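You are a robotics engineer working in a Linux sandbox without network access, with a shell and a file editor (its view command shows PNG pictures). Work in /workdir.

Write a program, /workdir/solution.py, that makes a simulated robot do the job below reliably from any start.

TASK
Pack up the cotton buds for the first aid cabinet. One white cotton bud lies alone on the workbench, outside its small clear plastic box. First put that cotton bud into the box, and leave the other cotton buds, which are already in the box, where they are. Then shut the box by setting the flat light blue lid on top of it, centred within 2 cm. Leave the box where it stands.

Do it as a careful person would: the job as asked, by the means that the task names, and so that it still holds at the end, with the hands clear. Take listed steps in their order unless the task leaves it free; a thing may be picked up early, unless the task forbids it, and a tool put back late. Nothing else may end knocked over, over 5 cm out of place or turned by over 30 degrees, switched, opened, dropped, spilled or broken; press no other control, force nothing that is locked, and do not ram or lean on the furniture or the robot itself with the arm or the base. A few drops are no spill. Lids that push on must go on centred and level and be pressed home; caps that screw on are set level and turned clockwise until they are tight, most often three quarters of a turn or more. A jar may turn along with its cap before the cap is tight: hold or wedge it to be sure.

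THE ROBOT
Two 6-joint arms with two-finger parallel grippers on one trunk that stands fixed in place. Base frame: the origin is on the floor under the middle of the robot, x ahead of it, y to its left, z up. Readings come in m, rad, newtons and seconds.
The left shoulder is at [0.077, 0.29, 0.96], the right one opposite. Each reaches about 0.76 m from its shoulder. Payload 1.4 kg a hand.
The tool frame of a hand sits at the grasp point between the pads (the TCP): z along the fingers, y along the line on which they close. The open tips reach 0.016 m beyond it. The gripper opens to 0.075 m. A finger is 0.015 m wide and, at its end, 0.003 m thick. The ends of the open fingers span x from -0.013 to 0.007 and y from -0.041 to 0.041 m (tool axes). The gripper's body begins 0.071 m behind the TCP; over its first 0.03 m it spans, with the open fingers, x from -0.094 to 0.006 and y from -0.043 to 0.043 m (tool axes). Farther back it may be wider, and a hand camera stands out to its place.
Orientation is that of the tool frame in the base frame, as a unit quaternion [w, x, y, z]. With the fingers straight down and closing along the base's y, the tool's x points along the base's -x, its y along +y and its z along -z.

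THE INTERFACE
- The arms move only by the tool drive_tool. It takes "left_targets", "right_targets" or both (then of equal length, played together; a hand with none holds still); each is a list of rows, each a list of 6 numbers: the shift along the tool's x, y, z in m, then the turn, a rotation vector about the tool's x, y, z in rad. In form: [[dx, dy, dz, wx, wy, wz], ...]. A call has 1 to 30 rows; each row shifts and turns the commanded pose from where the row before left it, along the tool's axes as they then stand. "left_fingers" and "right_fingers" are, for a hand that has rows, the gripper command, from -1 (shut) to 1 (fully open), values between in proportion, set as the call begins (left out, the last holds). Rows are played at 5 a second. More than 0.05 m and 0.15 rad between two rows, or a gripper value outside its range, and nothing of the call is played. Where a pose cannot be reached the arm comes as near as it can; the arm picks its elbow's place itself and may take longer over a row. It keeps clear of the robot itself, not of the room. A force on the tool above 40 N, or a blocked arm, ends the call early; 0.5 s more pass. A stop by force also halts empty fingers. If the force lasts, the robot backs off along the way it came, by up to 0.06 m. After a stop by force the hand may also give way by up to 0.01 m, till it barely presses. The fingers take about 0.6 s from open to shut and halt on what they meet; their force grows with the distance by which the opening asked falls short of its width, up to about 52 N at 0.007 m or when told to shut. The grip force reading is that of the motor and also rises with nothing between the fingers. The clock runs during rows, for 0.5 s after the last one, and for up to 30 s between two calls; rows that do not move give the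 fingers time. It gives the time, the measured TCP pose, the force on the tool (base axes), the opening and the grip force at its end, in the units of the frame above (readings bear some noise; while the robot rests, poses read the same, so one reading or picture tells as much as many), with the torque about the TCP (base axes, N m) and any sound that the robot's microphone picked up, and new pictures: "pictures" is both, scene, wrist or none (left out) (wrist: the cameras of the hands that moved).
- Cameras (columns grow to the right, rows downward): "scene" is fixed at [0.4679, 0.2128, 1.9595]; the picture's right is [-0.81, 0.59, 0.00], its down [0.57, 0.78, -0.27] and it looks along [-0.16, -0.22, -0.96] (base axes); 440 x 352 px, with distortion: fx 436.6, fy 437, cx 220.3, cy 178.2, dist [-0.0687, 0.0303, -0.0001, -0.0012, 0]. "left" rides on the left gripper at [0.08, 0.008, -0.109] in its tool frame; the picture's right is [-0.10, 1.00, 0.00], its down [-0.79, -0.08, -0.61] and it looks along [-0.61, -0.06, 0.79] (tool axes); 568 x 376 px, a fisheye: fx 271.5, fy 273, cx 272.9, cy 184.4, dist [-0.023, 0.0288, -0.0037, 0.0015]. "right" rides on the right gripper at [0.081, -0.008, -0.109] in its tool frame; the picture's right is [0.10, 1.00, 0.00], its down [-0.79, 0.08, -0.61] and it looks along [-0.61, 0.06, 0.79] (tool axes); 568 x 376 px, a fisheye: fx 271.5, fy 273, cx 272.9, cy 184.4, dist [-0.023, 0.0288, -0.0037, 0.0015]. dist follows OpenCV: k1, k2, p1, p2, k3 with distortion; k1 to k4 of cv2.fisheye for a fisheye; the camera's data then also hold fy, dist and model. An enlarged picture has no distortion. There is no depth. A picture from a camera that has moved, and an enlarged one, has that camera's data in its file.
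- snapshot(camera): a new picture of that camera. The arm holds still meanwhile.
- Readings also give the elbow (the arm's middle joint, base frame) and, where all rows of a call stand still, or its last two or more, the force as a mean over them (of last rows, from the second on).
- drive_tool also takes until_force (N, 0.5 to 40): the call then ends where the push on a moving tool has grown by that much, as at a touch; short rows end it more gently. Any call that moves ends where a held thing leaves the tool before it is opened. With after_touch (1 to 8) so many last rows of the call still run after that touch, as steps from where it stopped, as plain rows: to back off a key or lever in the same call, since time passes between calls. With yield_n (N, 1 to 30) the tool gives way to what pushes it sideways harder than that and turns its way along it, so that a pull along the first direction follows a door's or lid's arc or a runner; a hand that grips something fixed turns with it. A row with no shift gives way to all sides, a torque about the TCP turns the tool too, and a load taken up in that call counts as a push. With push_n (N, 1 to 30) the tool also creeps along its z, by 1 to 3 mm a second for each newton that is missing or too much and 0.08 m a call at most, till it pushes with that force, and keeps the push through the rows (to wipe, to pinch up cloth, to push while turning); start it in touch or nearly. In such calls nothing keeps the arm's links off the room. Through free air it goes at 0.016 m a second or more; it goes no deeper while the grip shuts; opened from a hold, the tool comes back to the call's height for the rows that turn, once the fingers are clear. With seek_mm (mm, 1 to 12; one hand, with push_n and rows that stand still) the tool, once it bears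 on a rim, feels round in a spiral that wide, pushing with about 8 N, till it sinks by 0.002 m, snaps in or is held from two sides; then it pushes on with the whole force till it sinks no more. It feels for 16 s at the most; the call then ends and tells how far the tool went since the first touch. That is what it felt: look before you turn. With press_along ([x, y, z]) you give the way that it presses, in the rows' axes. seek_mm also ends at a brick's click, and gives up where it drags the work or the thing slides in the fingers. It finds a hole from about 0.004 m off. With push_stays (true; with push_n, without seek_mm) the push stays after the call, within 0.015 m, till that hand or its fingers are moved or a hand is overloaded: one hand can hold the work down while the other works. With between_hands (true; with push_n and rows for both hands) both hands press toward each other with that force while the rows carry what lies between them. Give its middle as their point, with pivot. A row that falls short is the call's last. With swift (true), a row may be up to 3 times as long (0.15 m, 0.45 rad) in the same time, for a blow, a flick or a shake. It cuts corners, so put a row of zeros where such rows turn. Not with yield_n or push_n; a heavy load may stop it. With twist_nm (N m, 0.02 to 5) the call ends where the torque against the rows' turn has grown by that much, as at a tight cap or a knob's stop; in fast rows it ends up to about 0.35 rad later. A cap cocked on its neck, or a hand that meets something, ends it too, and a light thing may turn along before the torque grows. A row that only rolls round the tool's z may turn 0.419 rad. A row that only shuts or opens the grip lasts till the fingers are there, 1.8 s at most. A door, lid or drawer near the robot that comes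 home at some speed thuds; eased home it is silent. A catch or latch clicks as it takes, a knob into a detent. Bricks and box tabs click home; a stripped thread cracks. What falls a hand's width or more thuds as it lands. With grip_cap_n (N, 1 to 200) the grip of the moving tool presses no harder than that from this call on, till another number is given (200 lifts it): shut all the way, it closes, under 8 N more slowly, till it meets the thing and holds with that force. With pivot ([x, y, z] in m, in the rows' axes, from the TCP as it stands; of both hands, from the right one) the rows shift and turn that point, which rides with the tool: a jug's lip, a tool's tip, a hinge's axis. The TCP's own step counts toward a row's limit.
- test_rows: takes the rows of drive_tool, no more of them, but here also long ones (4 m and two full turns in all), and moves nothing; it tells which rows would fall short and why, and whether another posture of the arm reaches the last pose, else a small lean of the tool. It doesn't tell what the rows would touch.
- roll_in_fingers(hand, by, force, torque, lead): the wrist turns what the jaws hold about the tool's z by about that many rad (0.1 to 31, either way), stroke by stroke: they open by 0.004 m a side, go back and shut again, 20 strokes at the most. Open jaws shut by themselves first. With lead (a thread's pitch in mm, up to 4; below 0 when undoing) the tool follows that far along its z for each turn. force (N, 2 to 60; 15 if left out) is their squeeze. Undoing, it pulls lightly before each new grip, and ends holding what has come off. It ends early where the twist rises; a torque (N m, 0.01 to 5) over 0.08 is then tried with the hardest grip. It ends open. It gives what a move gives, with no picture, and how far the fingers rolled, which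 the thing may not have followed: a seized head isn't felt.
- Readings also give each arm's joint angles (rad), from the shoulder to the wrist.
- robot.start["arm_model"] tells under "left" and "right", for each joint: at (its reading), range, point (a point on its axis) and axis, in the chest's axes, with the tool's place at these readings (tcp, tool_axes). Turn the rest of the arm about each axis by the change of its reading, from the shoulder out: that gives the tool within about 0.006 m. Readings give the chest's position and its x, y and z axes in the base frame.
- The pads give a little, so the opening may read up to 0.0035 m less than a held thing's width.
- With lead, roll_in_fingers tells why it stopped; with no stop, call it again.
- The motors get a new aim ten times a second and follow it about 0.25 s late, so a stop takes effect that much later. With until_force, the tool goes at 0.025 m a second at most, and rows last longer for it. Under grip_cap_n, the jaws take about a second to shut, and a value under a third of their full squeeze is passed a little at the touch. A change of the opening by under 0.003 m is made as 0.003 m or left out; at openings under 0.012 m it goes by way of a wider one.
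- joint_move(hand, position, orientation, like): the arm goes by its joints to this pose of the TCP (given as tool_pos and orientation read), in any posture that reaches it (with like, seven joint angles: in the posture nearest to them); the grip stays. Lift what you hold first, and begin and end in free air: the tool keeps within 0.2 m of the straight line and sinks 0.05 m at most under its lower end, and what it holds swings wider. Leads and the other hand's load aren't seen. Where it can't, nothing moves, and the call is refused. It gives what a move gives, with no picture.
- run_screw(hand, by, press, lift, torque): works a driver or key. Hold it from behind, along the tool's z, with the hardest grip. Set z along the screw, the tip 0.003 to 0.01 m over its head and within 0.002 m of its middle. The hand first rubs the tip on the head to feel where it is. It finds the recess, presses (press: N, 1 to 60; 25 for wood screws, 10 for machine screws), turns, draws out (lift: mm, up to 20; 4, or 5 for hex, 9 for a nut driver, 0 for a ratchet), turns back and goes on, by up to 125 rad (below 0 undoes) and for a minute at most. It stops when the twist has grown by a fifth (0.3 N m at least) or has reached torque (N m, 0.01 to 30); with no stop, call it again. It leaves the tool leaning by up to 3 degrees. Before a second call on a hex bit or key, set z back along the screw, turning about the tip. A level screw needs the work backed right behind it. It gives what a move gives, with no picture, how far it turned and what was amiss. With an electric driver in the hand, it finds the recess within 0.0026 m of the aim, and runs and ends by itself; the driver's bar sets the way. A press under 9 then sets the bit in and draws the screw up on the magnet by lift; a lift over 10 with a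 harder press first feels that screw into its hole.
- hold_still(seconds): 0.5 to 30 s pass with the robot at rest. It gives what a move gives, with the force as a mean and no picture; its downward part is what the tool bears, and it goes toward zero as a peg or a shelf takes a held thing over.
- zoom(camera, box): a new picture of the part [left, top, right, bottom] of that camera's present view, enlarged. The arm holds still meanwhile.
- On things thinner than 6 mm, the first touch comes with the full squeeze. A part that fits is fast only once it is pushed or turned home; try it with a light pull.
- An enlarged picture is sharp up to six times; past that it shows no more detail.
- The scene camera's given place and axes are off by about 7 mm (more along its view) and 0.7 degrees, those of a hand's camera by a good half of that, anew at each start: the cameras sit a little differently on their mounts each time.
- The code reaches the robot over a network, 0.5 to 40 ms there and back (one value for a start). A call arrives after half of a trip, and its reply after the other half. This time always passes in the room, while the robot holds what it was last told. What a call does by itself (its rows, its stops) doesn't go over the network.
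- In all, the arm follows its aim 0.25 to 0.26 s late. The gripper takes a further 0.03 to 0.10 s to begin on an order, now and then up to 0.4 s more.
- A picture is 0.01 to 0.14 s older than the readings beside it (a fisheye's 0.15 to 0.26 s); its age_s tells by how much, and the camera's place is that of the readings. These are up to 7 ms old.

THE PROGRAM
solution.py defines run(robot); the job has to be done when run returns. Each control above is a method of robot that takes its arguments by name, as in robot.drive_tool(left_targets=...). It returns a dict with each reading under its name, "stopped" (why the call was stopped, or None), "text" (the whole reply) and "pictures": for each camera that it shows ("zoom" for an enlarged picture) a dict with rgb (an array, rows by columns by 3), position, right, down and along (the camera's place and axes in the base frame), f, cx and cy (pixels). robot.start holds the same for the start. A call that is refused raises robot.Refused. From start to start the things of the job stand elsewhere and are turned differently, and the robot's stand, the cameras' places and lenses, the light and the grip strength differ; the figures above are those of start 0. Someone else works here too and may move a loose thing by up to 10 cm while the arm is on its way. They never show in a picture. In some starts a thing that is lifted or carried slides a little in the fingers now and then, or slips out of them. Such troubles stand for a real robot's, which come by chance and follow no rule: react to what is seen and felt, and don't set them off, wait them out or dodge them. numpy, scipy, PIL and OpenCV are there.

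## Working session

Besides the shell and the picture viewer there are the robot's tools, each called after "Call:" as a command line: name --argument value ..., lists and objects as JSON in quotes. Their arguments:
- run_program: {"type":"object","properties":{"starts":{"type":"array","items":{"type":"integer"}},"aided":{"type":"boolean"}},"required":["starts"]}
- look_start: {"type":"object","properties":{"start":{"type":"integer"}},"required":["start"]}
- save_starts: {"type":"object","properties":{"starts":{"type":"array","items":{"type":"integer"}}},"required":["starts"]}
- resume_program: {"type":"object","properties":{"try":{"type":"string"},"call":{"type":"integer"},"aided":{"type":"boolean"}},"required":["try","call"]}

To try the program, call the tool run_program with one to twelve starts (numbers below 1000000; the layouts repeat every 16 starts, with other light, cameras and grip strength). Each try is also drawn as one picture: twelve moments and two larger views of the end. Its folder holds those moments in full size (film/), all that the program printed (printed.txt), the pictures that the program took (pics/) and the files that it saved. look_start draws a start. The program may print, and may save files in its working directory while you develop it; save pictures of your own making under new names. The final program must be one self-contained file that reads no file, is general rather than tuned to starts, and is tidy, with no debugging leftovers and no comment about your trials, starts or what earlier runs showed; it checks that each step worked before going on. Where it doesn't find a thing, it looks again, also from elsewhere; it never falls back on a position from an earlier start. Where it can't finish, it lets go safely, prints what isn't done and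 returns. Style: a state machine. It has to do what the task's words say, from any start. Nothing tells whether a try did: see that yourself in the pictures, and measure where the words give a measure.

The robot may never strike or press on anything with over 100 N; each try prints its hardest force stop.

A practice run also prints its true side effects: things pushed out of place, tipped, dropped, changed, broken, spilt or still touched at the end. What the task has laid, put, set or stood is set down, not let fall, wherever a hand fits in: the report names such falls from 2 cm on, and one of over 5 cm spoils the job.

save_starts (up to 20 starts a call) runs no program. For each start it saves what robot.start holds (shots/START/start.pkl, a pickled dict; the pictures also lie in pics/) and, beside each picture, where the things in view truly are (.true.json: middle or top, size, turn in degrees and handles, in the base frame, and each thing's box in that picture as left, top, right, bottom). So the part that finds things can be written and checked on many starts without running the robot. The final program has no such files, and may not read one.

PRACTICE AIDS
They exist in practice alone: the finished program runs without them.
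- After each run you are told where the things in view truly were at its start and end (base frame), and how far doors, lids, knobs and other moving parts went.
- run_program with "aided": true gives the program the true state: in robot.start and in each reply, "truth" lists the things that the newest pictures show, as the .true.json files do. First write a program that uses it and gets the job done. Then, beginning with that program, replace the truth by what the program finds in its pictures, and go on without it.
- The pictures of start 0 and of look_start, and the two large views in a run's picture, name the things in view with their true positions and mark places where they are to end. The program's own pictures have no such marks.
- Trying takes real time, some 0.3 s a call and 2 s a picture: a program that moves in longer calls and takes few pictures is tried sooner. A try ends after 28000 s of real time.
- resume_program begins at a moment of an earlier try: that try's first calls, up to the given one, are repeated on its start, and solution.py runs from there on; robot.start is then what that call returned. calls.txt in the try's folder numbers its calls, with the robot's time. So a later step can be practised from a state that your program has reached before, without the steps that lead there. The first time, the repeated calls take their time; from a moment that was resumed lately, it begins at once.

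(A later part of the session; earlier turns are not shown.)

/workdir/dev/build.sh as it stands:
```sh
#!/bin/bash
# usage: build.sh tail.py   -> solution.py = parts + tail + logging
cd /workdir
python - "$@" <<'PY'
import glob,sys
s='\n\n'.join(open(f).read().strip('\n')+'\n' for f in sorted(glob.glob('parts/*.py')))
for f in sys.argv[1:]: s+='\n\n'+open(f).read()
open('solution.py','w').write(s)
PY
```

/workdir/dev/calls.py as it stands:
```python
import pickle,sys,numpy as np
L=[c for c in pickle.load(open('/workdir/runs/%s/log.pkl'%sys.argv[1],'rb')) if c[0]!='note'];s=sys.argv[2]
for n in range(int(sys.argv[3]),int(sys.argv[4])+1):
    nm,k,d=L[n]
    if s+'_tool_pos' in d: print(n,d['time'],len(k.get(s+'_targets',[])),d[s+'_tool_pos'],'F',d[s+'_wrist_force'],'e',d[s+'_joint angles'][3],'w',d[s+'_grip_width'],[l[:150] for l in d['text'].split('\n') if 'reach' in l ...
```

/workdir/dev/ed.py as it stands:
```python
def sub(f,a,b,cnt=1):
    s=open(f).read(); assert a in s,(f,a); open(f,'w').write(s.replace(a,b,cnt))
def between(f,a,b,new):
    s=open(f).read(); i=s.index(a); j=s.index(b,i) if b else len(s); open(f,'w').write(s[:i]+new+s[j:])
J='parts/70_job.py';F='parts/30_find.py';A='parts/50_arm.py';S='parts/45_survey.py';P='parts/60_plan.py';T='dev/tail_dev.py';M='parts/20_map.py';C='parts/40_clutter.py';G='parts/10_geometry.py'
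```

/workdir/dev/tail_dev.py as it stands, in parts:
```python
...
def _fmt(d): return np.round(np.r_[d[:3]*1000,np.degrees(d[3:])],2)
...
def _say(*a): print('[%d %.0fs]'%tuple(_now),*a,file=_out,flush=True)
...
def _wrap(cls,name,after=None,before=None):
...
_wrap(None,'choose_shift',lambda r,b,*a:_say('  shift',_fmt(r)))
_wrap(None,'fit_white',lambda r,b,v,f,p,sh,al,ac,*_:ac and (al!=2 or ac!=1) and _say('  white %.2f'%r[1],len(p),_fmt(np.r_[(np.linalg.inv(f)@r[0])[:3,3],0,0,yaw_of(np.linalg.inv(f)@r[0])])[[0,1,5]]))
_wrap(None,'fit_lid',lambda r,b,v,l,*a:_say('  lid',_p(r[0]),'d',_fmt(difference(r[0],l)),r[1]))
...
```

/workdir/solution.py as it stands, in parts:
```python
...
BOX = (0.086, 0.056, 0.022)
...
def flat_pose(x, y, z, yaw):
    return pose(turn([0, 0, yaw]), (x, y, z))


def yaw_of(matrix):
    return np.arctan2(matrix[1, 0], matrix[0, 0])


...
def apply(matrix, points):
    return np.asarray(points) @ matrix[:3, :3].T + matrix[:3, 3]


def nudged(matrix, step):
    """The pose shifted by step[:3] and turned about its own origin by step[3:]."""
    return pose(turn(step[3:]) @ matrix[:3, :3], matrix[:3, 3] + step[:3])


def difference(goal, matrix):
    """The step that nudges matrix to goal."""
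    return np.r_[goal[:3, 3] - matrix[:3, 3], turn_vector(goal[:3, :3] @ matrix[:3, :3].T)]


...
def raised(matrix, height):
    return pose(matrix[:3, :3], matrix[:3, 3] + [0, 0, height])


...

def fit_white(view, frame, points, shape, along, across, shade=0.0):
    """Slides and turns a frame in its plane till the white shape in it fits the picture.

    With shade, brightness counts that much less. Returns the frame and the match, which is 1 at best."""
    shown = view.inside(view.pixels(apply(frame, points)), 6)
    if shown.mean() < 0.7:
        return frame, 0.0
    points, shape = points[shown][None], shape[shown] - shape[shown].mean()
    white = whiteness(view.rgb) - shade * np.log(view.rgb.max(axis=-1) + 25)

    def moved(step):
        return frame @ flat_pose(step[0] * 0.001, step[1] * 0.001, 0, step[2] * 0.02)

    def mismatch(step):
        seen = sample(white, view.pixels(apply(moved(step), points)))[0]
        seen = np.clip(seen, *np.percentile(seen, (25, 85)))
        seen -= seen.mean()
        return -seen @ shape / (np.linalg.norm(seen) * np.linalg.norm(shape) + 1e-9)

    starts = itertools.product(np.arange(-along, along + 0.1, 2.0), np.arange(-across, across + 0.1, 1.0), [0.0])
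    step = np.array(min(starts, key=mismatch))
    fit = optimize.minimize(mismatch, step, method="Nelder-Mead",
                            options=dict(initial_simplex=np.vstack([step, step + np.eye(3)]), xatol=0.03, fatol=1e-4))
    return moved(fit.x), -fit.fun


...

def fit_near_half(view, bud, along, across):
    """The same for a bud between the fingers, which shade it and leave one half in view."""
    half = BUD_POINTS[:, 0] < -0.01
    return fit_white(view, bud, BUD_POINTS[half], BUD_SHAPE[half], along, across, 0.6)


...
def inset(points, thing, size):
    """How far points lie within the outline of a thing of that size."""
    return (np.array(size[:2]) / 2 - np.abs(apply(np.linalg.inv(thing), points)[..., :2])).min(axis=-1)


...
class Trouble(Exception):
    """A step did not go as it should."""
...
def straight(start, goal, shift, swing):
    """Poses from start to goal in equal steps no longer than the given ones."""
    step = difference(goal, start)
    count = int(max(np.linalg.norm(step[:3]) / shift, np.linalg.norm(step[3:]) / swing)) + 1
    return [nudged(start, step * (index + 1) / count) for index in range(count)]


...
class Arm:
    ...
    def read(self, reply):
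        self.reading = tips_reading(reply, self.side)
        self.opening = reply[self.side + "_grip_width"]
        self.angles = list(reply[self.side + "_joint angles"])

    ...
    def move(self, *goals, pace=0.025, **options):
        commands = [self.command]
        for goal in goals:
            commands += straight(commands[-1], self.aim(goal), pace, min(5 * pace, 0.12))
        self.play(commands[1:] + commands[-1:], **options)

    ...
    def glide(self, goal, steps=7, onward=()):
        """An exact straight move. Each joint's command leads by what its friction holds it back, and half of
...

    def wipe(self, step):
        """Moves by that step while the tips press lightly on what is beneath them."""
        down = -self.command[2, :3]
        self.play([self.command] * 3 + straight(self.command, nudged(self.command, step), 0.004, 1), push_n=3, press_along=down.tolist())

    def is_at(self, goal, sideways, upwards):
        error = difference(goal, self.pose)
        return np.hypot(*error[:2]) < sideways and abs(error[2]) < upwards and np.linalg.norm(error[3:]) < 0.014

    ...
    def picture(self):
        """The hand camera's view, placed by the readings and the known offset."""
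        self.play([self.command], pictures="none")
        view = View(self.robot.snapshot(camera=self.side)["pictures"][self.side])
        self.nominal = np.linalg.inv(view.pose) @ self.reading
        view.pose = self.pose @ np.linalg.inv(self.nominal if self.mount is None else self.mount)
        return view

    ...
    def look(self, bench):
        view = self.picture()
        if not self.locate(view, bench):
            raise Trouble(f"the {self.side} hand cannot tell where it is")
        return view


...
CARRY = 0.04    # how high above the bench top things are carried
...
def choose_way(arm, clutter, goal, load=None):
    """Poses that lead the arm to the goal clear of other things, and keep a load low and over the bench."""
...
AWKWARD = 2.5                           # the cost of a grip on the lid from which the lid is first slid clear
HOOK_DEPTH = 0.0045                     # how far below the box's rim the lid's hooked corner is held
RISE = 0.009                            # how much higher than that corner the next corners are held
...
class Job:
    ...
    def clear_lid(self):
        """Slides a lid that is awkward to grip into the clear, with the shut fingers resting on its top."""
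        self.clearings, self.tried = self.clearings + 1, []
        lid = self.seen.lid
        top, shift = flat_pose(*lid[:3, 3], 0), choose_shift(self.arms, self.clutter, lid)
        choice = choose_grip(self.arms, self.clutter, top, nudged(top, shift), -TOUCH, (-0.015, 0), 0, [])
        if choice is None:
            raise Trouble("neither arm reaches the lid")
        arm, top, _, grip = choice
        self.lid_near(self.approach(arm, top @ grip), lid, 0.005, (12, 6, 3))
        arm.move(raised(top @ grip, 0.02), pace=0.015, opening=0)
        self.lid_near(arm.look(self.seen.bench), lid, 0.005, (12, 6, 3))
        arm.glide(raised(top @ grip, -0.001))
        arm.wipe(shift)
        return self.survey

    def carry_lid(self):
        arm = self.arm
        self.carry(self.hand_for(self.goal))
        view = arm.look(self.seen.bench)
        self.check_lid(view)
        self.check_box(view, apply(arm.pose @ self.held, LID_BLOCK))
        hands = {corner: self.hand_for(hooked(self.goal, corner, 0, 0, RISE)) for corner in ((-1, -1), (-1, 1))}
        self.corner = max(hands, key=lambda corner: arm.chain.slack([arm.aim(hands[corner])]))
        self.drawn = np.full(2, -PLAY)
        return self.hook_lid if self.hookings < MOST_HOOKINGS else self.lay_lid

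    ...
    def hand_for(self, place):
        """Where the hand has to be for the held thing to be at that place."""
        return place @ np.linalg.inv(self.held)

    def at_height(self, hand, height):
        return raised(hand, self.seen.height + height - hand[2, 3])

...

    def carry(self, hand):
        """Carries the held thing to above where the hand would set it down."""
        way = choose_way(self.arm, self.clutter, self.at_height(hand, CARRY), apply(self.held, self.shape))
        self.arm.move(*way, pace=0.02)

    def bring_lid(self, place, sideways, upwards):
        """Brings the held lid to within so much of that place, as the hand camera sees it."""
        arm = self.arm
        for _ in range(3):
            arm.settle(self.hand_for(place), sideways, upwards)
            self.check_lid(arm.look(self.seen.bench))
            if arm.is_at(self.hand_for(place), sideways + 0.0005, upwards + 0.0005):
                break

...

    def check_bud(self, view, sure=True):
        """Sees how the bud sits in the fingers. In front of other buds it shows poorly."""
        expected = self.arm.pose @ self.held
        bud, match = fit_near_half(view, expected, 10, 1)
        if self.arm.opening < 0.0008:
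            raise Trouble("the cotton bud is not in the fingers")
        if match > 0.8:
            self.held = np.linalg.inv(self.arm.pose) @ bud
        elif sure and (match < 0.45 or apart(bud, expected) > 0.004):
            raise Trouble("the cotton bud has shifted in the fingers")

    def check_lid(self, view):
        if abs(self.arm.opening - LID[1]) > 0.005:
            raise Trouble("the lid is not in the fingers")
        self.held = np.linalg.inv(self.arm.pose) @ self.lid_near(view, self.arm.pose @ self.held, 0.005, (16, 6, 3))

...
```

```bash
cd /workdir && cp -r parts /tmp/parts_032 && python - <<'E'
exec(open('dev/ed.py').read())
sub(F,'''def fit_white(view, frame, points, shape, along, across, shade=0.0):
    """Slides and turns a frame in its plane till the white shape in it fits the picture.
''','''def fit_white(view, frame, points, shape, along, across, shade=0.0, slide=(1, 0, 0)):
    """Moves a frame along slide, across and about its z till the white shape in it fits the picture.
''')
sub(F,'''        return frame @ flat_pose(step[0] * 0.001, step[1] * 0.001, 0, step[2] * 0.02)''',
'''        return frame @ flat_pose(*0.001 * (step[0] * np.array(slide) + (0, step[1], 0)), step[2] * 0.02)''')
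sub(F,'''def fit_near_half(view, bud, along, across):''','''def fit_near_half(view, bud, along, across, slide=(1, 0, 0)):''')
sub(F,'''along, across, 0.6)''','''along, across, 0.6, slide)''')
between(J,'    def check_bud(','    def check_lid(','''    def check_bud(self, view, sure=True):
        """Sees how far the bud has sunk in the fingers. In front of other buds it shows poorly."""
        expected = self.arm.pose @ self.held
        bud, match = fit_near_half(view, expected, 10, 1, slide=(0, 0, 0.7))
        near = np.linalg.norm(difference(bud, expected)[:3]) < 0.004
        if self.arm.opening < 0.0008:
            raise Trouble("the cotton bud is not in the fingers")
        if match > 0.8 and near:
            self.held = np.linalg.inv(self.arm.pose) @ bud
        elif match > 0.8 or sure and (match < 0.45 or not near):
            raise Trouble("the cotton bud has shifted in the fingers")

''')
between(A,'    def wipe(','    def is_at(','')
sub(J,'''        arm.glide(raised(top @ grip, -0.001))
        arm.wipe(shift)
''','''        arm.glide(raised(top @ grip, -0.003))
        arm.glide(raised(nudged(top @ grip, shift), -0.003), steps=12)
''')
between(J,'    def carry(','    def bring_lid(','''    def carry(self, hand, short=False):
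        """Carries the held thing to above where the hand would set it down, or stops short of the box."""
        arm, load = self.arm, apply(self.held, self.shape)
        via, goal = choose_way(arm, self.clutter, self.at_height(hand, CARRY), load)
        way = straight(arm.pose, via, 0.015, 0.09) + straight(via, goal, 0.015, 0.09)
        arm.move(*itertools.takewhile(lambda at: not short or inset(apply(at, load), self.box, BOX).max() < -0.005, way))

''')
sub(J,'''    def carry_lid(self):
        arm = self.arm
        self.carry(self.hand_for(self.goal))
''','''    def carry_lid(self):
        """Brings the lid over the box. Should it sag on the way, it is levelled before it can strike the rim."""
        arm = self.arm
        self.carry(self.hand_for(self.goal), short=True)
        self.check_lid(arm.look(self.seen.bench))
        lid = arm.pose @ self.held
        arm.move(self.at_height(self.hand_for(flat_pose(*lid[:3, 3], yaw_of(lid))), CARRY), pace=0.01)
        self.carry(self.hand_for(self.goal))
''')
sub(T,"_wrap(None,'fit_white',lambda r,b,v,f,p,sh,al,ac,*_:ac and (al!=2 or ac!=1) and _say('  white %.2f'%r[1],len(p),_fmt(np.r_[(np.linalg.inv(f)@r[0])[:3,3],0,0,yaw_of(np.linalg.inv(f)@r[0])])[[0,1,5]]))",
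"_wrap(None,'fit_white',lambda r,b,v,f,p,sh,al,ac,*_:ac and (al!=2 or ac!=1) and _say('  white %.2f'%r[1],len(p),_fmt(np.r_[(np.linalg.inv(f)@r[0])[:3,3],0,0,yaw_of(np.linalg.inv(f)@r[0])])[[0,1,2,5]]))")
open('dev/tail_lid.py','w').write("Job.bud_counted_in = lambda s: True\n")
E
cat dev/tail_drop.py; dev/build.sh dev/tail_dev.py dev/tail_lid.py && python -c "import ast;ast.parse(open('solution.py').read())"
```

```text
_DROPS={(457,7):('bud',0.125),(469,-6):('bud',0.05),(541,116):('bud',0.022),(523,99):('lid',0.03),(490,68):('lid',0.06),(453,-1):('lid',0.008)}
_pending=[None];_armed=[None]
def _arm_drop(s,what):
    if _pending[0] is None:
        t=s.robot.start['truth'];t=t if isinstance(t,list) else t['things']
        c=[x for x in t if x['name']=='cotton bud box lid'][0]['centre']
        _pending[0]=_DROPS.get((round(c[0]*1000),round(c[1]*1000)),False)
    if _pending[0] and _pending[0][0]==what: _armed[0]=_pending[0][1];_pending[0]=False
_wrap(Job,'carry_bud',before=lambda s:_arm_drop(s,'bud'))
_wrap(Job,'carry_lid',before=lambda s:_arm_drop(s,'lid'))
_move=Arm.move
def _dropping(s,*goals,**k):
    if _armed[0] is None: return _move(s,*goals,**k)
    d,_armed[0]=_armed[0],None
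    way=[s.pose]
    for g in goals: way+=straight(way[-1],g,0.002,0.05)
    n=[i for i,p in enumerate(way) if apart(p,way[-1])<=d][0]
    _move(s,*(way[:n:10]+[way[n]]),**k)
    s.robot.drive_tool(**{s.side+'_targets':[[0]*6]*3,s.side+'_fingers':2*(s.opening+0.012)/0.075-1})
    s.grip(0)
    raise Trouble('DROPPED on purpose')
Arm.move=_dropping
```

Call:
run_program --starts '[3019,3035,3051]' --aided true

```text
start 3019: the program ran to its end; ended at 265 s after 203 calls; force stops 0; side effects: none; picture: runs/033_start3019/film.png
truly, at the start (base frame, m): cotton bud middle [0.42, 0.1, 0.782], turned -60.0 degrees; cotton bud box middle [0.43, -0.12, 0.791], turned -90.0 degrees; cotton bud box lid middle [0.56, -0.001, 0.784], turned 0.0 degrees; cotton bud middle [0.409, -0.12, 0.784], turned -90.0 degrees; cotton bud middle [0.415, -0.122, 0.784], turned -90.0 degrees; cotton bud middle [0.421, -0.118, 0.784], turned -90.0 degrees; cotton bud middle [0.433, -0.121, 0.784], turned -90.0 degrees; cotton bud middle [0.439, -0.118, 0.784], turned -90.0 degrees; cotton bud middle [0.445, -0.122, 0.784], turned -90.0 degrees; cotton bud middle [0.451, -0.119, 0.784], turned -90.0 degrees; bandage roll middle [0.53, -0.06, 0.805]; bandage roll middle [0.54, -0.135, 0.805]; spare shelf middle [0.43, 0.63, 0.789], turned -89.0 degrees; lid middle [0.65, -0.08, 0.87], turned -90.0 degrees; wax tin middle [0.52, 0.3, 0.797], turned -90.0 degrees; pill bottle middle [0.65, -0.08, 0.828], turned -90.0 degrees
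truly, at the end (base frame, m): cotton bud middle [0.42, 0.1, 0.782], turned -60.0 degrees; cotton bud box middle [0.427, -0.122, 0.791], turned -90.0 degrees; cotton bud box lid middle [0.428, -0.122, 0.8], turned -90.0 degrees; spare shelf middle [0.43, 0.63, 0.789], turned -89.0 degrees; wax tin middle [0.52, 0.3, 0.797], turned -90.0 degrees; wax applicator middle [0.49, 0.17, 0.807], turned -90.0 degrees; cotton bud middle [0.406, -0.122, 0.784], turned -90.0 degrees; cotton bud middle [0.412, -0.123, 0.784], turned -90.0 degrees
Done: the cotton bud is in the box and the lid is on.

start 3035: the program ran to its end; ended at 231 s after 219 calls; force stops 0; side effects: none; picture: runs/033_start3035/film.png
truly, at the start (base frame, m): cotton bud middle [0.42, 0.1, 0.782], turned -60.0 degrees; cotton bud box middle [0.43, -0.12, 0.791], turned -90.0 degrees; cotton bud box lid middle [0.56, -0.001, 0.784], turned 0.0 degrees; cotton bud middle [0.409, -0.12, 0.784], turned -90.0 degrees; cotton bud middle [0.415, -0.122, 0.784], turned -90.0 degrees; cotton bud middle [0.421, -0.118, 0.784], turned -90.0 degrees; cotton bud middle [0.433, -0.121, 0.784], turned -90.0 degrees; cotton bud middle [0.439, -0.118, 0.784], turned -90.0 degrees; cotton bud middle [0.445, -0.122, 0.784], turned -90.0 degrees; cotton bud middle [0.451, -0.119, 0.784], turned -90.0 degrees; spare shelf middle [0.43, 0.63, 0.789], turned -89.0 degrees; bandage roll middle [0.54, -0.135, 0.805]; bandage roll middle [0.53, -0.06, 0.805]; wax tin middle [0.52, 0.3, 0.797], turned -90.0 degrees; lid middle [0.65, -0.08, 0.87], turned -90.0 degrees; wax applicator middle [0.49, 0.17, 0.807], turned -90.0 degrees
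truly, at the end (base frame, m): cotton bud middle [0.42, 0.1, 0.782], turned -60.0 degrees; cotton bud box middle [0.427, -0.12, 0.791], turned -90.0 degrees; cotton bud box lid middle [0.427, -0.12, 0.8], turned -90.0 degrees; spare shelf middle [0.43, 0.63, 0.789], turned -89.0 degrees; wax tin middle [0.52, 0.3, 0.797], turned -90.0 degrees; wax applicator middle [0.49, 0.17, 0.807], turned -90.0 degrees; cotton bud middle [0.406, -0.12, 0.784], turned -90.0 degrees; cotton bud middle [0.412, -0.122, 0.784], turned -90.0 degrees
Done: the cotton bud is in the box and the lid is on.

start 3051: the program ran to its end; ended at 219 s after 239 calls; force stops 0; side effects: none; picture: runs/033_start3051/film.png
truly, at the start (base frame, m): cotton bud middle [0.42, 0.1, 0.782], turned -60.0 degrees; cotton bud box middle [0.43, -0.12, 0.791], turned -90.0 degrees; cotton bud box lid middle [0.56, -0.001, 0.784], turned 0.0 degrees; cotton bud middle [0.409, -0.12, 0.784], turned -90.0 degrees; cotton bud middle [0.415, -0.122, 0.784], turned -90.0 degrees; cotton bud middle [0.421, -0.118, 0.784], turned -90.0 degrees; cotton bud middle [0.433, -0.121, 0.784], turned -90.0 degrees; cotton bud middle [0.439, -0.118, 0.784], turned -90.0 degrees; cotton bud middle [0.445, -0.122, 0.784], turned -90.0 degrees; cotton bud middle [0.451, -0.119, 0.784], turned -90.0 degrees; bandage roll middle [0.54, -0.135, 0.805]; bandage roll middle [0.53, -0.06, 0.805]; spare shelf middle [0.43, 0.63, 0.789], turned -89.0 degrees; wax tin middle [0.52, 0.3, 0.797], turned -90.0 degrees; lid middle [0.65, -0.08, 0.87], turned -90.0 degrees; pill bottle middle [0.65, -0.08, 0.828], turned -90.0 degrees
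truly, at the end (base frame, m): cotton bud middle [0.42, 0.1, 0.782], turned -60.0 degrees; cotton bud box middle [0.427, -0.122, 0.791], turned -91.0 degrees; cotton bud box lid middle [0.428, -0.122, 0.8], turned -91.0 degrees; spare shelf middle [0.43, 0.63, 0.789], turned -89.0 degrees; wax tin middle [0.52, 0.3, 0.797], turned -90.0 degrees; wax applicator middle [0.49, 0.17, 0.807], turned -90.0 degrees; cotton bud middle [0.406, -0.122, 0.784], turned -90.0 degrees; cotton bud middle [0.412, -0.124, 0.784], turned -90.0 degrees
Done: the cotton bud is in the box and the lid is on.
```

```bash
cd /workdir && python dev/sum.py 033; for r in runs/033_*; do echo $r; awk '/== clear_lid/{p=1} /== pick_lid/{p=0} p' $r/out.txt | grep 'shift\|glide\|  h ' | cut -c1-130; done
```

```text
033_start3051 239 218s S pl CLEAR S pl CLEAR S pl c h d lo ce r S end | look>=0.59 lidmin 0.73 box []
     grip right yaw 0 -> 0 lean 35 slide -15 | grip right yaw 0 -> 0 lean 35 slide 0 | grip left yaw -2 -> -90 lean 35 slide -24 | glides 14 med err [0.7 0.6 1.4]
     draws ['[ 2. 2. 39.]', '[ 5. 5. 38.]', '[ 5. 5. 29.]', '[ 2. 1. 28.]', '[ 1. 0. 31.]', '[ 0. 0. 22.]']
033_start3035 219 231s S pl CLEAR S pl CLEAR S pl c h d lo ce r S end | look>=0.58 lidmin 0.33 box []
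     grip right yaw 0 -> 0 lean 35 slide -15 | grip right yaw 0 -> 0 lean 35 slide 0 | grip left yaw -1 -> -90 lean 35 slide -32 | glides 13 med err [0.6 0.5 1. ]
     draws ['[ 4. 4. 39.]', '[ 4. 5. 30.]', '[ 0. 1. 31.]', '[-1. 0. 21.]']
033_start3019 203 264s S pl CLEAR S pl c h d lo ce r S end | look>=0.51 lidmin 0.80 box []
     grip right yaw 0 -> 0 lean 35 slide 0 | grip left yaw -1 -> -90 lean 35 slide -32 | glides 12 med err [0.6 0.5 0.6]
     draws ['[ 1. -1. 38.]', '[ 3. 3. 37.]', '[ 5. 3. 31.]', '[ 0. 0. 28.]', '[ 1. 0. 29.]', '[-1. -1. 21.]']
runs/033_start3019
[14 5s]   shift [-70.  60.   0.   0.   0.   0.]
[36 28s]   glide [  3.8   -1.31 -25.68   0.25   0.33   0.25] err [ 1.2   1.29  3.27  0.36 -0.35  0.08]
[48 38s]   glide [-71.2   58.71  -3.27  -0.36   0.35  -0.08] err [-2.63  1.25  0.44  0.28  0.82  0.06]
[61 45s]   h 0.7764816876605181 lid [540.04   8.89 783.09   0.     0.    -1.08] box [ 428.26 -128.54  776.48    0.      0.     90.
runs/033_start3035
[15 5s]   shift [-70.  40.   0.   0.   0.   0.]
[31 27s]   glide [  4.3   -2.37 -26.88   0.66   0.01   0.49] err [ 1.66  1.25  3.48  0.28 -0.29 -0.05]
[43 36s]   glide [-71.66  38.75  -3.48  -0.28   0.29   0.05] err [-1.3   0.49 -1.55  0.05  0.66  0.36]
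[57 44s]   h 0.7772998461870141 lid [550.66  10.06 784.06   0.    -0.    -0.29] box [ 435.04 -117.22  777.3     0.      0.     89.
[57 44s]   shift [-70.  30.   0.   0.   0.   0.]
[73 64s]   glide [  4.13  -1.1  -25.02   0.23  -0.17   0.03] err [ 0.04  0.16  3.63 -0.09 -0.09  0.25]
[85 74s]   glide [-70.04  29.84  -3.63   0.09   0.09  -0.25] err [ 4.21 -0.16  3.72 -0.13  0.02  0.  ]
[99 81s]   h 0.7772998461870141 lid [528.46  20.85 783.71   0.    -0.    -0.83] box [ 435.05 -117.25  777.3     0.      0.     89.
runs/033_start3051
[15 5s]   shift [-70.  50.   0.   0.   0.   0.]
[49 43s]   glide [  4.1    0.06 -25.84   0.74  -0.26   0.26] err [ 1.8   1.    2.96  0.14 -0.49 -0.08]
[61 52s]   glide [-71.8   49.    -2.96  -0.14   0.49   0.08] err [-1.   -1.28 -3.07 -0.08  0.61 -0.04]
[75 60s]   h 0.7716436701351956 lid [546.33  16.34 779.25  -0.    -0.    -1.23] box [ 432.59 -114.23  771.64    0.      0.     89.
[75 60s]   shift [-70.  30.   0.   0.   0.   0.]
[91 88s]   glide [  3.9   -0.9  -25.88   0.23   0.14   0.07] err [ 0.86  1.33  2.89  0.2  -0.4   0.08]
[103 98s]   glide [-70.86  28.67  -2.89  -0.2    0.4   -0.08] err [ 2.6  -0.27  3.08 -0.16 -0.17  0.08]
[117 105s]   h 0.7716436701351956 lid [523.52  26.97 779.28  -0.    -0.    -1.76] box [ 432.59 -114.23  771.64    0.      0.     8
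```

```bash
cd /workdir && python - <<'E'
exec(open('dev/ed.py').read())
sub(J,'''        arm.glide(raised(top @ grip, -0.003))
        arm.glide(raised(nudged(top @ grip, shift), -0.003), steps=12)
''','''        pressed = raised(top @ grip, -PRESS)
        arm.move(pressed, nudged(pressed, shift), pace=0.004)
''')
sub(J,'''HOOK_DEPTH =''','''PRESS = 0.025                           # how far below the lid's top the soft arm aims to slide it
HOOK_DEPTH =''')
E
dev/build.sh dev/tail_dev.py dev/tail_lid.py && python -c "import ast;ast.parse(open('solution.py').read())"
```

```text
(no output)
```

Call:
run_program --starts '[3035,3051,1019]' --aided true

```text
start 3035: the program ran to its end; ended at 208 s after 179 calls; force stops 0; side effects: none; picture: runs/034_start3035/film.png
truly, at the start (base frame, m): cotton bud middle [0.42, 0.1, 0.782], turned -60.0 degrees; cotton bud box middle [0.43, -0.12, 0.791], turned -90.0 degrees; cotton bud box lid middle [0.56, -0.001, 0.784], turned 0.0 degrees; cotton bud middle [0.409, -0.12, 0.784], turned -90.0 degrees; cotton bud middle [0.415, -0.122, 0.784], turned -90.0 degrees; cotton bud middle [0.421, -0.118, 0.784], turned -90.0 degrees; cotton bud middle [0.433, -0.121, 0.784], turned -90.0 degrees; cotton bud middle [0.439, -0.118, 0.784], turned -90.0 degrees; cotton bud middle [0.445, -0.122, 0.784], turned -90.0 degrees; cotton bud middle [0.451, -0.119, 0.784], turned -90.0 degrees; spare shelf middle [0.43, 0.63, 0.789], turned -89.0 degrees; bandage roll middle [0.54, -0.135, 0.805]; bandage roll middle [0.53, -0.06, 0.805]; wax tin middle [0.52, 0.3, 0.797], turned -90.0 degrees; lid middle [0.65, -0.08, 0.87], turned -90.0 degrees; wax applicator middle [0.49, 0.17, 0.807], turned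 -90.0 degrees
truly, at the end (base frame, m): cotton bud middle [0.42, 0.1, 0.782], turned -60.0 degrees; cotton bud box middle [0.427, -0.122, 0.791], turned -90.0 degrees; cotton bud box lid middle [0.427, -0.121, 0.8], turned -90.0 degrees; spare shelf middle [0.43, 0.63, 0.789], turned -89.0 degrees; wax tin middle [0.52, 0.3, 0.797], turned -90.0 degrees; wax applicator middle [0.49, 0.17, 0.807], turned -90.0 degrees; cotton bud middle [0.406, -0.122, 0.784], turned -90.0 degrees; cotton bud middle [0.412, -0.124, 0.784], turned -90.0 degrees
Done: the cotton bud is in the box and the lid is on.

start 3051: the program ran to its end; ended at 177 s after 180 calls; force stops 0; side effects: none; picture: runs/034_start3051/film.png
truly, at the start (base frame, m): cotton bud middle [0.42, 0.1, 0.782], turned -60.0 degrees; cotton bud box middle [0.43, -0.12, 0.791], turned -90.0 degrees; cotton bud box lid middle [0.56, -0.001, 0.784], turned 0.0 degrees; cotton bud middle [0.409, -0.12, 0.784], turned -90.0 degrees; cotton bud middle [0.415, -0.122, 0.784], turned -90.0 degrees; cotton bud middle [0.421, -0.118, 0.784], turned -90.0 degrees; cotton bud middle [0.433, -0.121, 0.784], turned -90.0 degrees; cotton bud middle [0.439, -0.118, 0.784], turned -90.0 degrees; cotton bud middle [0.445, -0.122, 0.784], turned -90.0 degrees; cotton bud middle [0.451, -0.119, 0.784], turned -90.0 degrees; bandage roll middle [0.54, -0.135, 0.805]; bandage roll middle [0.53, -0.06, 0.805]; spare shelf middle [0.43, 0.63, 0.789], turned -89.0 degrees; wax tin middle [0.52, 0.3, 0.797], turned -90.0 degrees; lid middle [0.65, -0.08, 0.87], turned -90.0 degrees; pill bottle middle [0.65, -0.08, 0.828], turned -90.0 degrees
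truly, at the end (base frame, m): cotton bud middle [0.42, 0.1, 0.782], turned -60.0 degrees; cotton bud box middle [0.428, -0.123, 0.791], turned -90.0 degrees; cotton bud box lid middle [0.429, -0.122, 0.8], turned -90.0 degrees; spare shelf middle [0.43, 0.63, 0.789], turned -89.0 degrees; wax tin middle [0.52, 0.3, 0.797], turned -90.0 degrees; wax applicator middle [0.49, 0.17, 0.807], turned -90.0 degrees; cotton bud middle [0.407, -0.123, 0.784], turned -90.0 degrees
Done: the cotton bud is in the box and the lid is on.

start 1019: the program ran to its end; ended at 207 s after 221 calls; force stops 0; side effects: none; picture: runs/034_start1019/film.png
truly, at the start (base frame, m): cotton bud middle [0.42, 0.1, 0.782], turned -60.0 degrees; cotton bud box middle [0.43, -0.12, 0.791], turned -90.0 degrees; cotton bud box lid middle [0.56, -0.001, 0.784], turned 0.0 degrees; cotton bud middle [0.409, -0.12, 0.784], turned -90.0 degrees; cotton bud middle [0.415, -0.122, 0.784], turned -90.0 degrees; cotton bud middle [0.421, -0.118, 0.784], turned -90.0 degrees; cotton bud middle [0.433, -0.121, 0.784], turned -90.0 degrees; cotton bud middle [0.439, -0.118, 0.784], turned -90.0 degrees; cotton bud middle [0.445, -0.122, 0.784], turned -90.0 degrees; cotton bud middle [0.451, -0.119, 0.784], turned -90.0 degrees; spare shelf middle [0.43, 0.63, 0.789], turned -89.0 degrees; bandage roll middle [0.54, -0.135, 0.805]; bandage roll middle [0.53, -0.06, 0.805]; wax tin middle [0.52, 0.3, 0.797], turned -90.0 degrees; lid middle [0.65, -0.08, 0.87], turned -90.0 degrees; wax applicator middle [0.49, 0.17, 0.807], turned -90.0 degrees
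truly, at the end (base frame, m): cotton bud middle [0.42, 0.1, 0.782], turned -60.0 degrees; cotton bud box middle [0.431, -0.12, 0.791], turned -90.0 degrees; cotton bud box lid middle [0.431, -0.12, 0.8], turned -90.0 degrees; spare shelf middle [0.43, 0.63, 0.789], turned -89.0 degrees; wax tin middle [0.52, 0.3, 0.797], turned -90.0 degrees; wax applicator middle [0.49, 0.17, 0.807], turned -90.0 degrees; cotton bud middle [0.41, -0.12, 0.784], turned -90.0 degrees
Trouble: the left arm stopped short: stopped in row 7 (left hand): the held thing left the tool; the commanded pose is now the measured one
Done: the cotton bud is in the box and the lid is on.
```

```bash
cd /workdir && python dev/sum.py 034; for r in runs/034_*; do echo $r; awk '/== clear_lid/{p=1} /== pick_lid/{p=0} p' $r/out.txt | grep 'shift\|glide\|  h \|lid \[\|== ' | cut -c1-110; done; python dev/calls.py 034_start3051 right 20 50
```

```text
034_start3051 180 177s S pl CLEAR S pl c h d lo ce r S end | look>=0.31 lidmin 0.67 box []
     grip right yaw 0 -> 0 lean 35 slide -15 | grip left yaw -1 -> -90 lean 35 slide -16 | glides 10 med err [0.3 0.3 0.6]
     draws ['[ 2. 2. 38.]', '[ 3. 4. 38.]', '[ 4. 3. 31.]', '[ 1. 1. 30.]', '[ 0. 0. 30.]', '[ 0. -1. 21.]']
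034_start1019 221 207s S pl CLEAR S pl c REC S pl c h d lo ce r S end | look>=0.69 lidmin 0.00 box []
     grip right yaw 0 -> 0 lean 35 slide -15 | grip left yaw -1 -> -91 lean 35 slide -24 | grip left yaw -19 -> -91 lean 35 slide 0 | glides 12 med err [0.6 0.5 0.6]
     [104 108s] STOPPED stopped in row 7 (left hand): the held thing left the tool; the commanded pose is now the measured one
     [104 108s] TROUBLE the left arm stopped short: stopped in row 7 (left hand): the held thing left the tool; the commanded pose is now the measured one
     draws ['[-4. 5. 39.]', '[-4. 3. 31.]', '[-1. -1. 30.]', '[-1. -1. 20.]']
034_start3035 179 208s S pl CLEAR S pl c h d lo ce r S end | look>=0.59 lidmin 0.37 box []
     grip right yaw 0 -> 0 lean 35 slide -15 | grip left yaw -0 -> -90 lean 35 slide -24 | glides 14 med err [0.5 0.5 0.6]
     draws ['[ 1. 2. 38.]', '[ 4. 4. 40.]', '[ 4. 5. 30.]', '[ 0. 1. 30.]', '[ 0. 0. 21.]']
runs/034_start1019
[15 5s] == clear_lid
[15 5s]   shift [-70.  50.   0.   0.   0.   0.]
[45 41s]   lid [564.42  -1.08 793.93  -0.17  -0.43  -1.22] d [ 0.95  0.48 -0.78 -0.17 -0.43 -0.17] [1.   1.   
[48 45s]   lid [563.62  -1.7  794.76  -0.04  -0.17  -1.05] d [ 0.15 -0.13  0.05 -0.04 -0.17  0.  ] [1. 1. 1. 1
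[50 54s] == survey
[55 62s]   lid [523.69  40.85 794.29   0.    -0.    -1.37] d [ 3.69 -1.15 -7.62  0.   -0.   -1.37] [1. 1. 1. 1
[64 62s]   h 0.7875073388923929 lid [523.69  40.85 794.29   0.    -0.    -1.37] box [ 430.98 -118.04  787.51  
[64 62s] == decide
runs/034_start3035
[15 5s] == clear_lid
[15 5s]   shift [-70.  40.   0.   0.   0.   0.]
[21 20s]   lid [565.62   1.   784.55   0.12  -0.19  -0.18] d [ 0.09 -0.53  0.02  0.12 -0.19 -0.05] [1. 1. 1. 1
[24 26s]   lid [565.89   1.12 784.46   0.03  -0.12  -0.22] d [ 0.36 -0.41 -0.07  0.03 -0.12 -0.09] [1.   1.   
[26 35s] == survey
[31 43s]   lid [526.62  32.91 783.93   0.    -0.    -0.08] d [ 3.62 -0.09 -7.8   0.   -0.   -0.08] [1. 1. 1. 1
[40 43s]   h 0.7773260953201097 lid [526.62  32.91 783.93   0.    -0.    -0.08] box [ 435.03 -117.26  777.33  
[40 43s] == decide
runs/034_start3051
[15 5s] == clear_lid
[15 5s]   shift [-70.  50.   0.   0.   0.   0.]
[39 40s]   lid [563.18   3.75 779.07  -0.08   0.07  -0.61] d [-0.21 -0.28  0.22 -0.08  0.07 -0.21] [1. 1. 1. 1
[42 46s]   lid [563.6    3.64 778.94  -0.1   -0.2   -0.69] d [ 0.21 -0.39  0.09 -0.1  -0.2  -0.29] [1.  1.  1.
[44 54s] == survey
[49 62s]   lid [525.67  42.34 779.25  -0.    -0.    -0.63] d [-0.33  1.34 -6.81 -0.   -0.   -0.63] [1. 1. 1. 1
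[58 62s]   h 0.7716547926683327 lid [525.67  42.34 779.25  -0.    -0.    -0.63] box [ 432.58 -114.26  771.65  
[58 62s] == decide
20 19.3 1 [0.5195, 0.0031, 0.8796] F [-4.2, -5.0, -0.5] e 1.115 w 0.075 []
22 25.9 2 [0.523, -0.0072, 0.8766] F [-7.1, -4.5, -0.4] e 1.107 w 0.075 []
23 26.6 1 [0.523, -0.0073, 0.8766] F [-6.0, -3.6, 0.0] e 1.107 w 0.075 []
26 27.4 1 [0.5231, -0.0073, 0.8766] F [-5.2, -3.7, -0.6] e 1.107 w 0.075 []
28 32.2 3 [0.5252, -0.0096, 0.8633] F [4.7, 3.6, 1.2] e 1.166 w 0.075 []
29 32.9 1 [0.5251, -0.0097, 0.8629] F [2.2, 2.1, 0.7] e 1.168 w 0.075 []
32 33.7 1 [0.525, -0.0097, 0.8629] F [2.7, 2.5, 0.2] e 1.168 w 0.075 []
34 38.1 4 [0.5254, -0.0099, 0.867] F [-3.4, -3.8, 0.7] e 1.044 w 0.075 []
35 38.9 1 [0.5254, -0.0099, 0.867] F [-4.5, -4.1, 0.1] e 1.044 w 0.075 []
38 39.6 1 [0.5254, -0.0099, 0.867] F [-4.4, -3.2, 0.3] e 1.044 w 0.075 []
40 45.0 5 [0.5431, -0.0075, 0.8238] F [-4.8, -3.3, 0.3] e 1.035 w 0.0 []
41 45.7 1 [0.5431, -0.0075, 0.8237] F [-5.2, -3.2, -0.4] e 1.035 w 0.0 []
43 52.9 30 [0.516, 0.0363, 0.8005] F [4.9, 1.1, 3.2] e 1.206 w 0.0 []
44 54.4 5 [0.5034, 0.0465, 0.8007] F [6.2, 1.8, 2.5] e 1.229 w 0.0 []
45 56.9 10 [0.4804, 0.0491, 0.8769] F [3.3, 3.3, -0.6] e 1.197 w 0.0 []
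46 61.5 17 [0.271, -0.4695, 1.0162] F [-3.0, 2.3, -4.0] e 1.747 w 0.0 []
47 62.2 0 [0.2711, -0.4693, 1.0162] F [-1.7, 1.2, -2.1] e 1.747 w 0.0 []
```

```bash
cd /workdir && dev/build.sh dev/tail_dev.py && cp -r parts /tmp/parts_035
```

```text
(no output)
```

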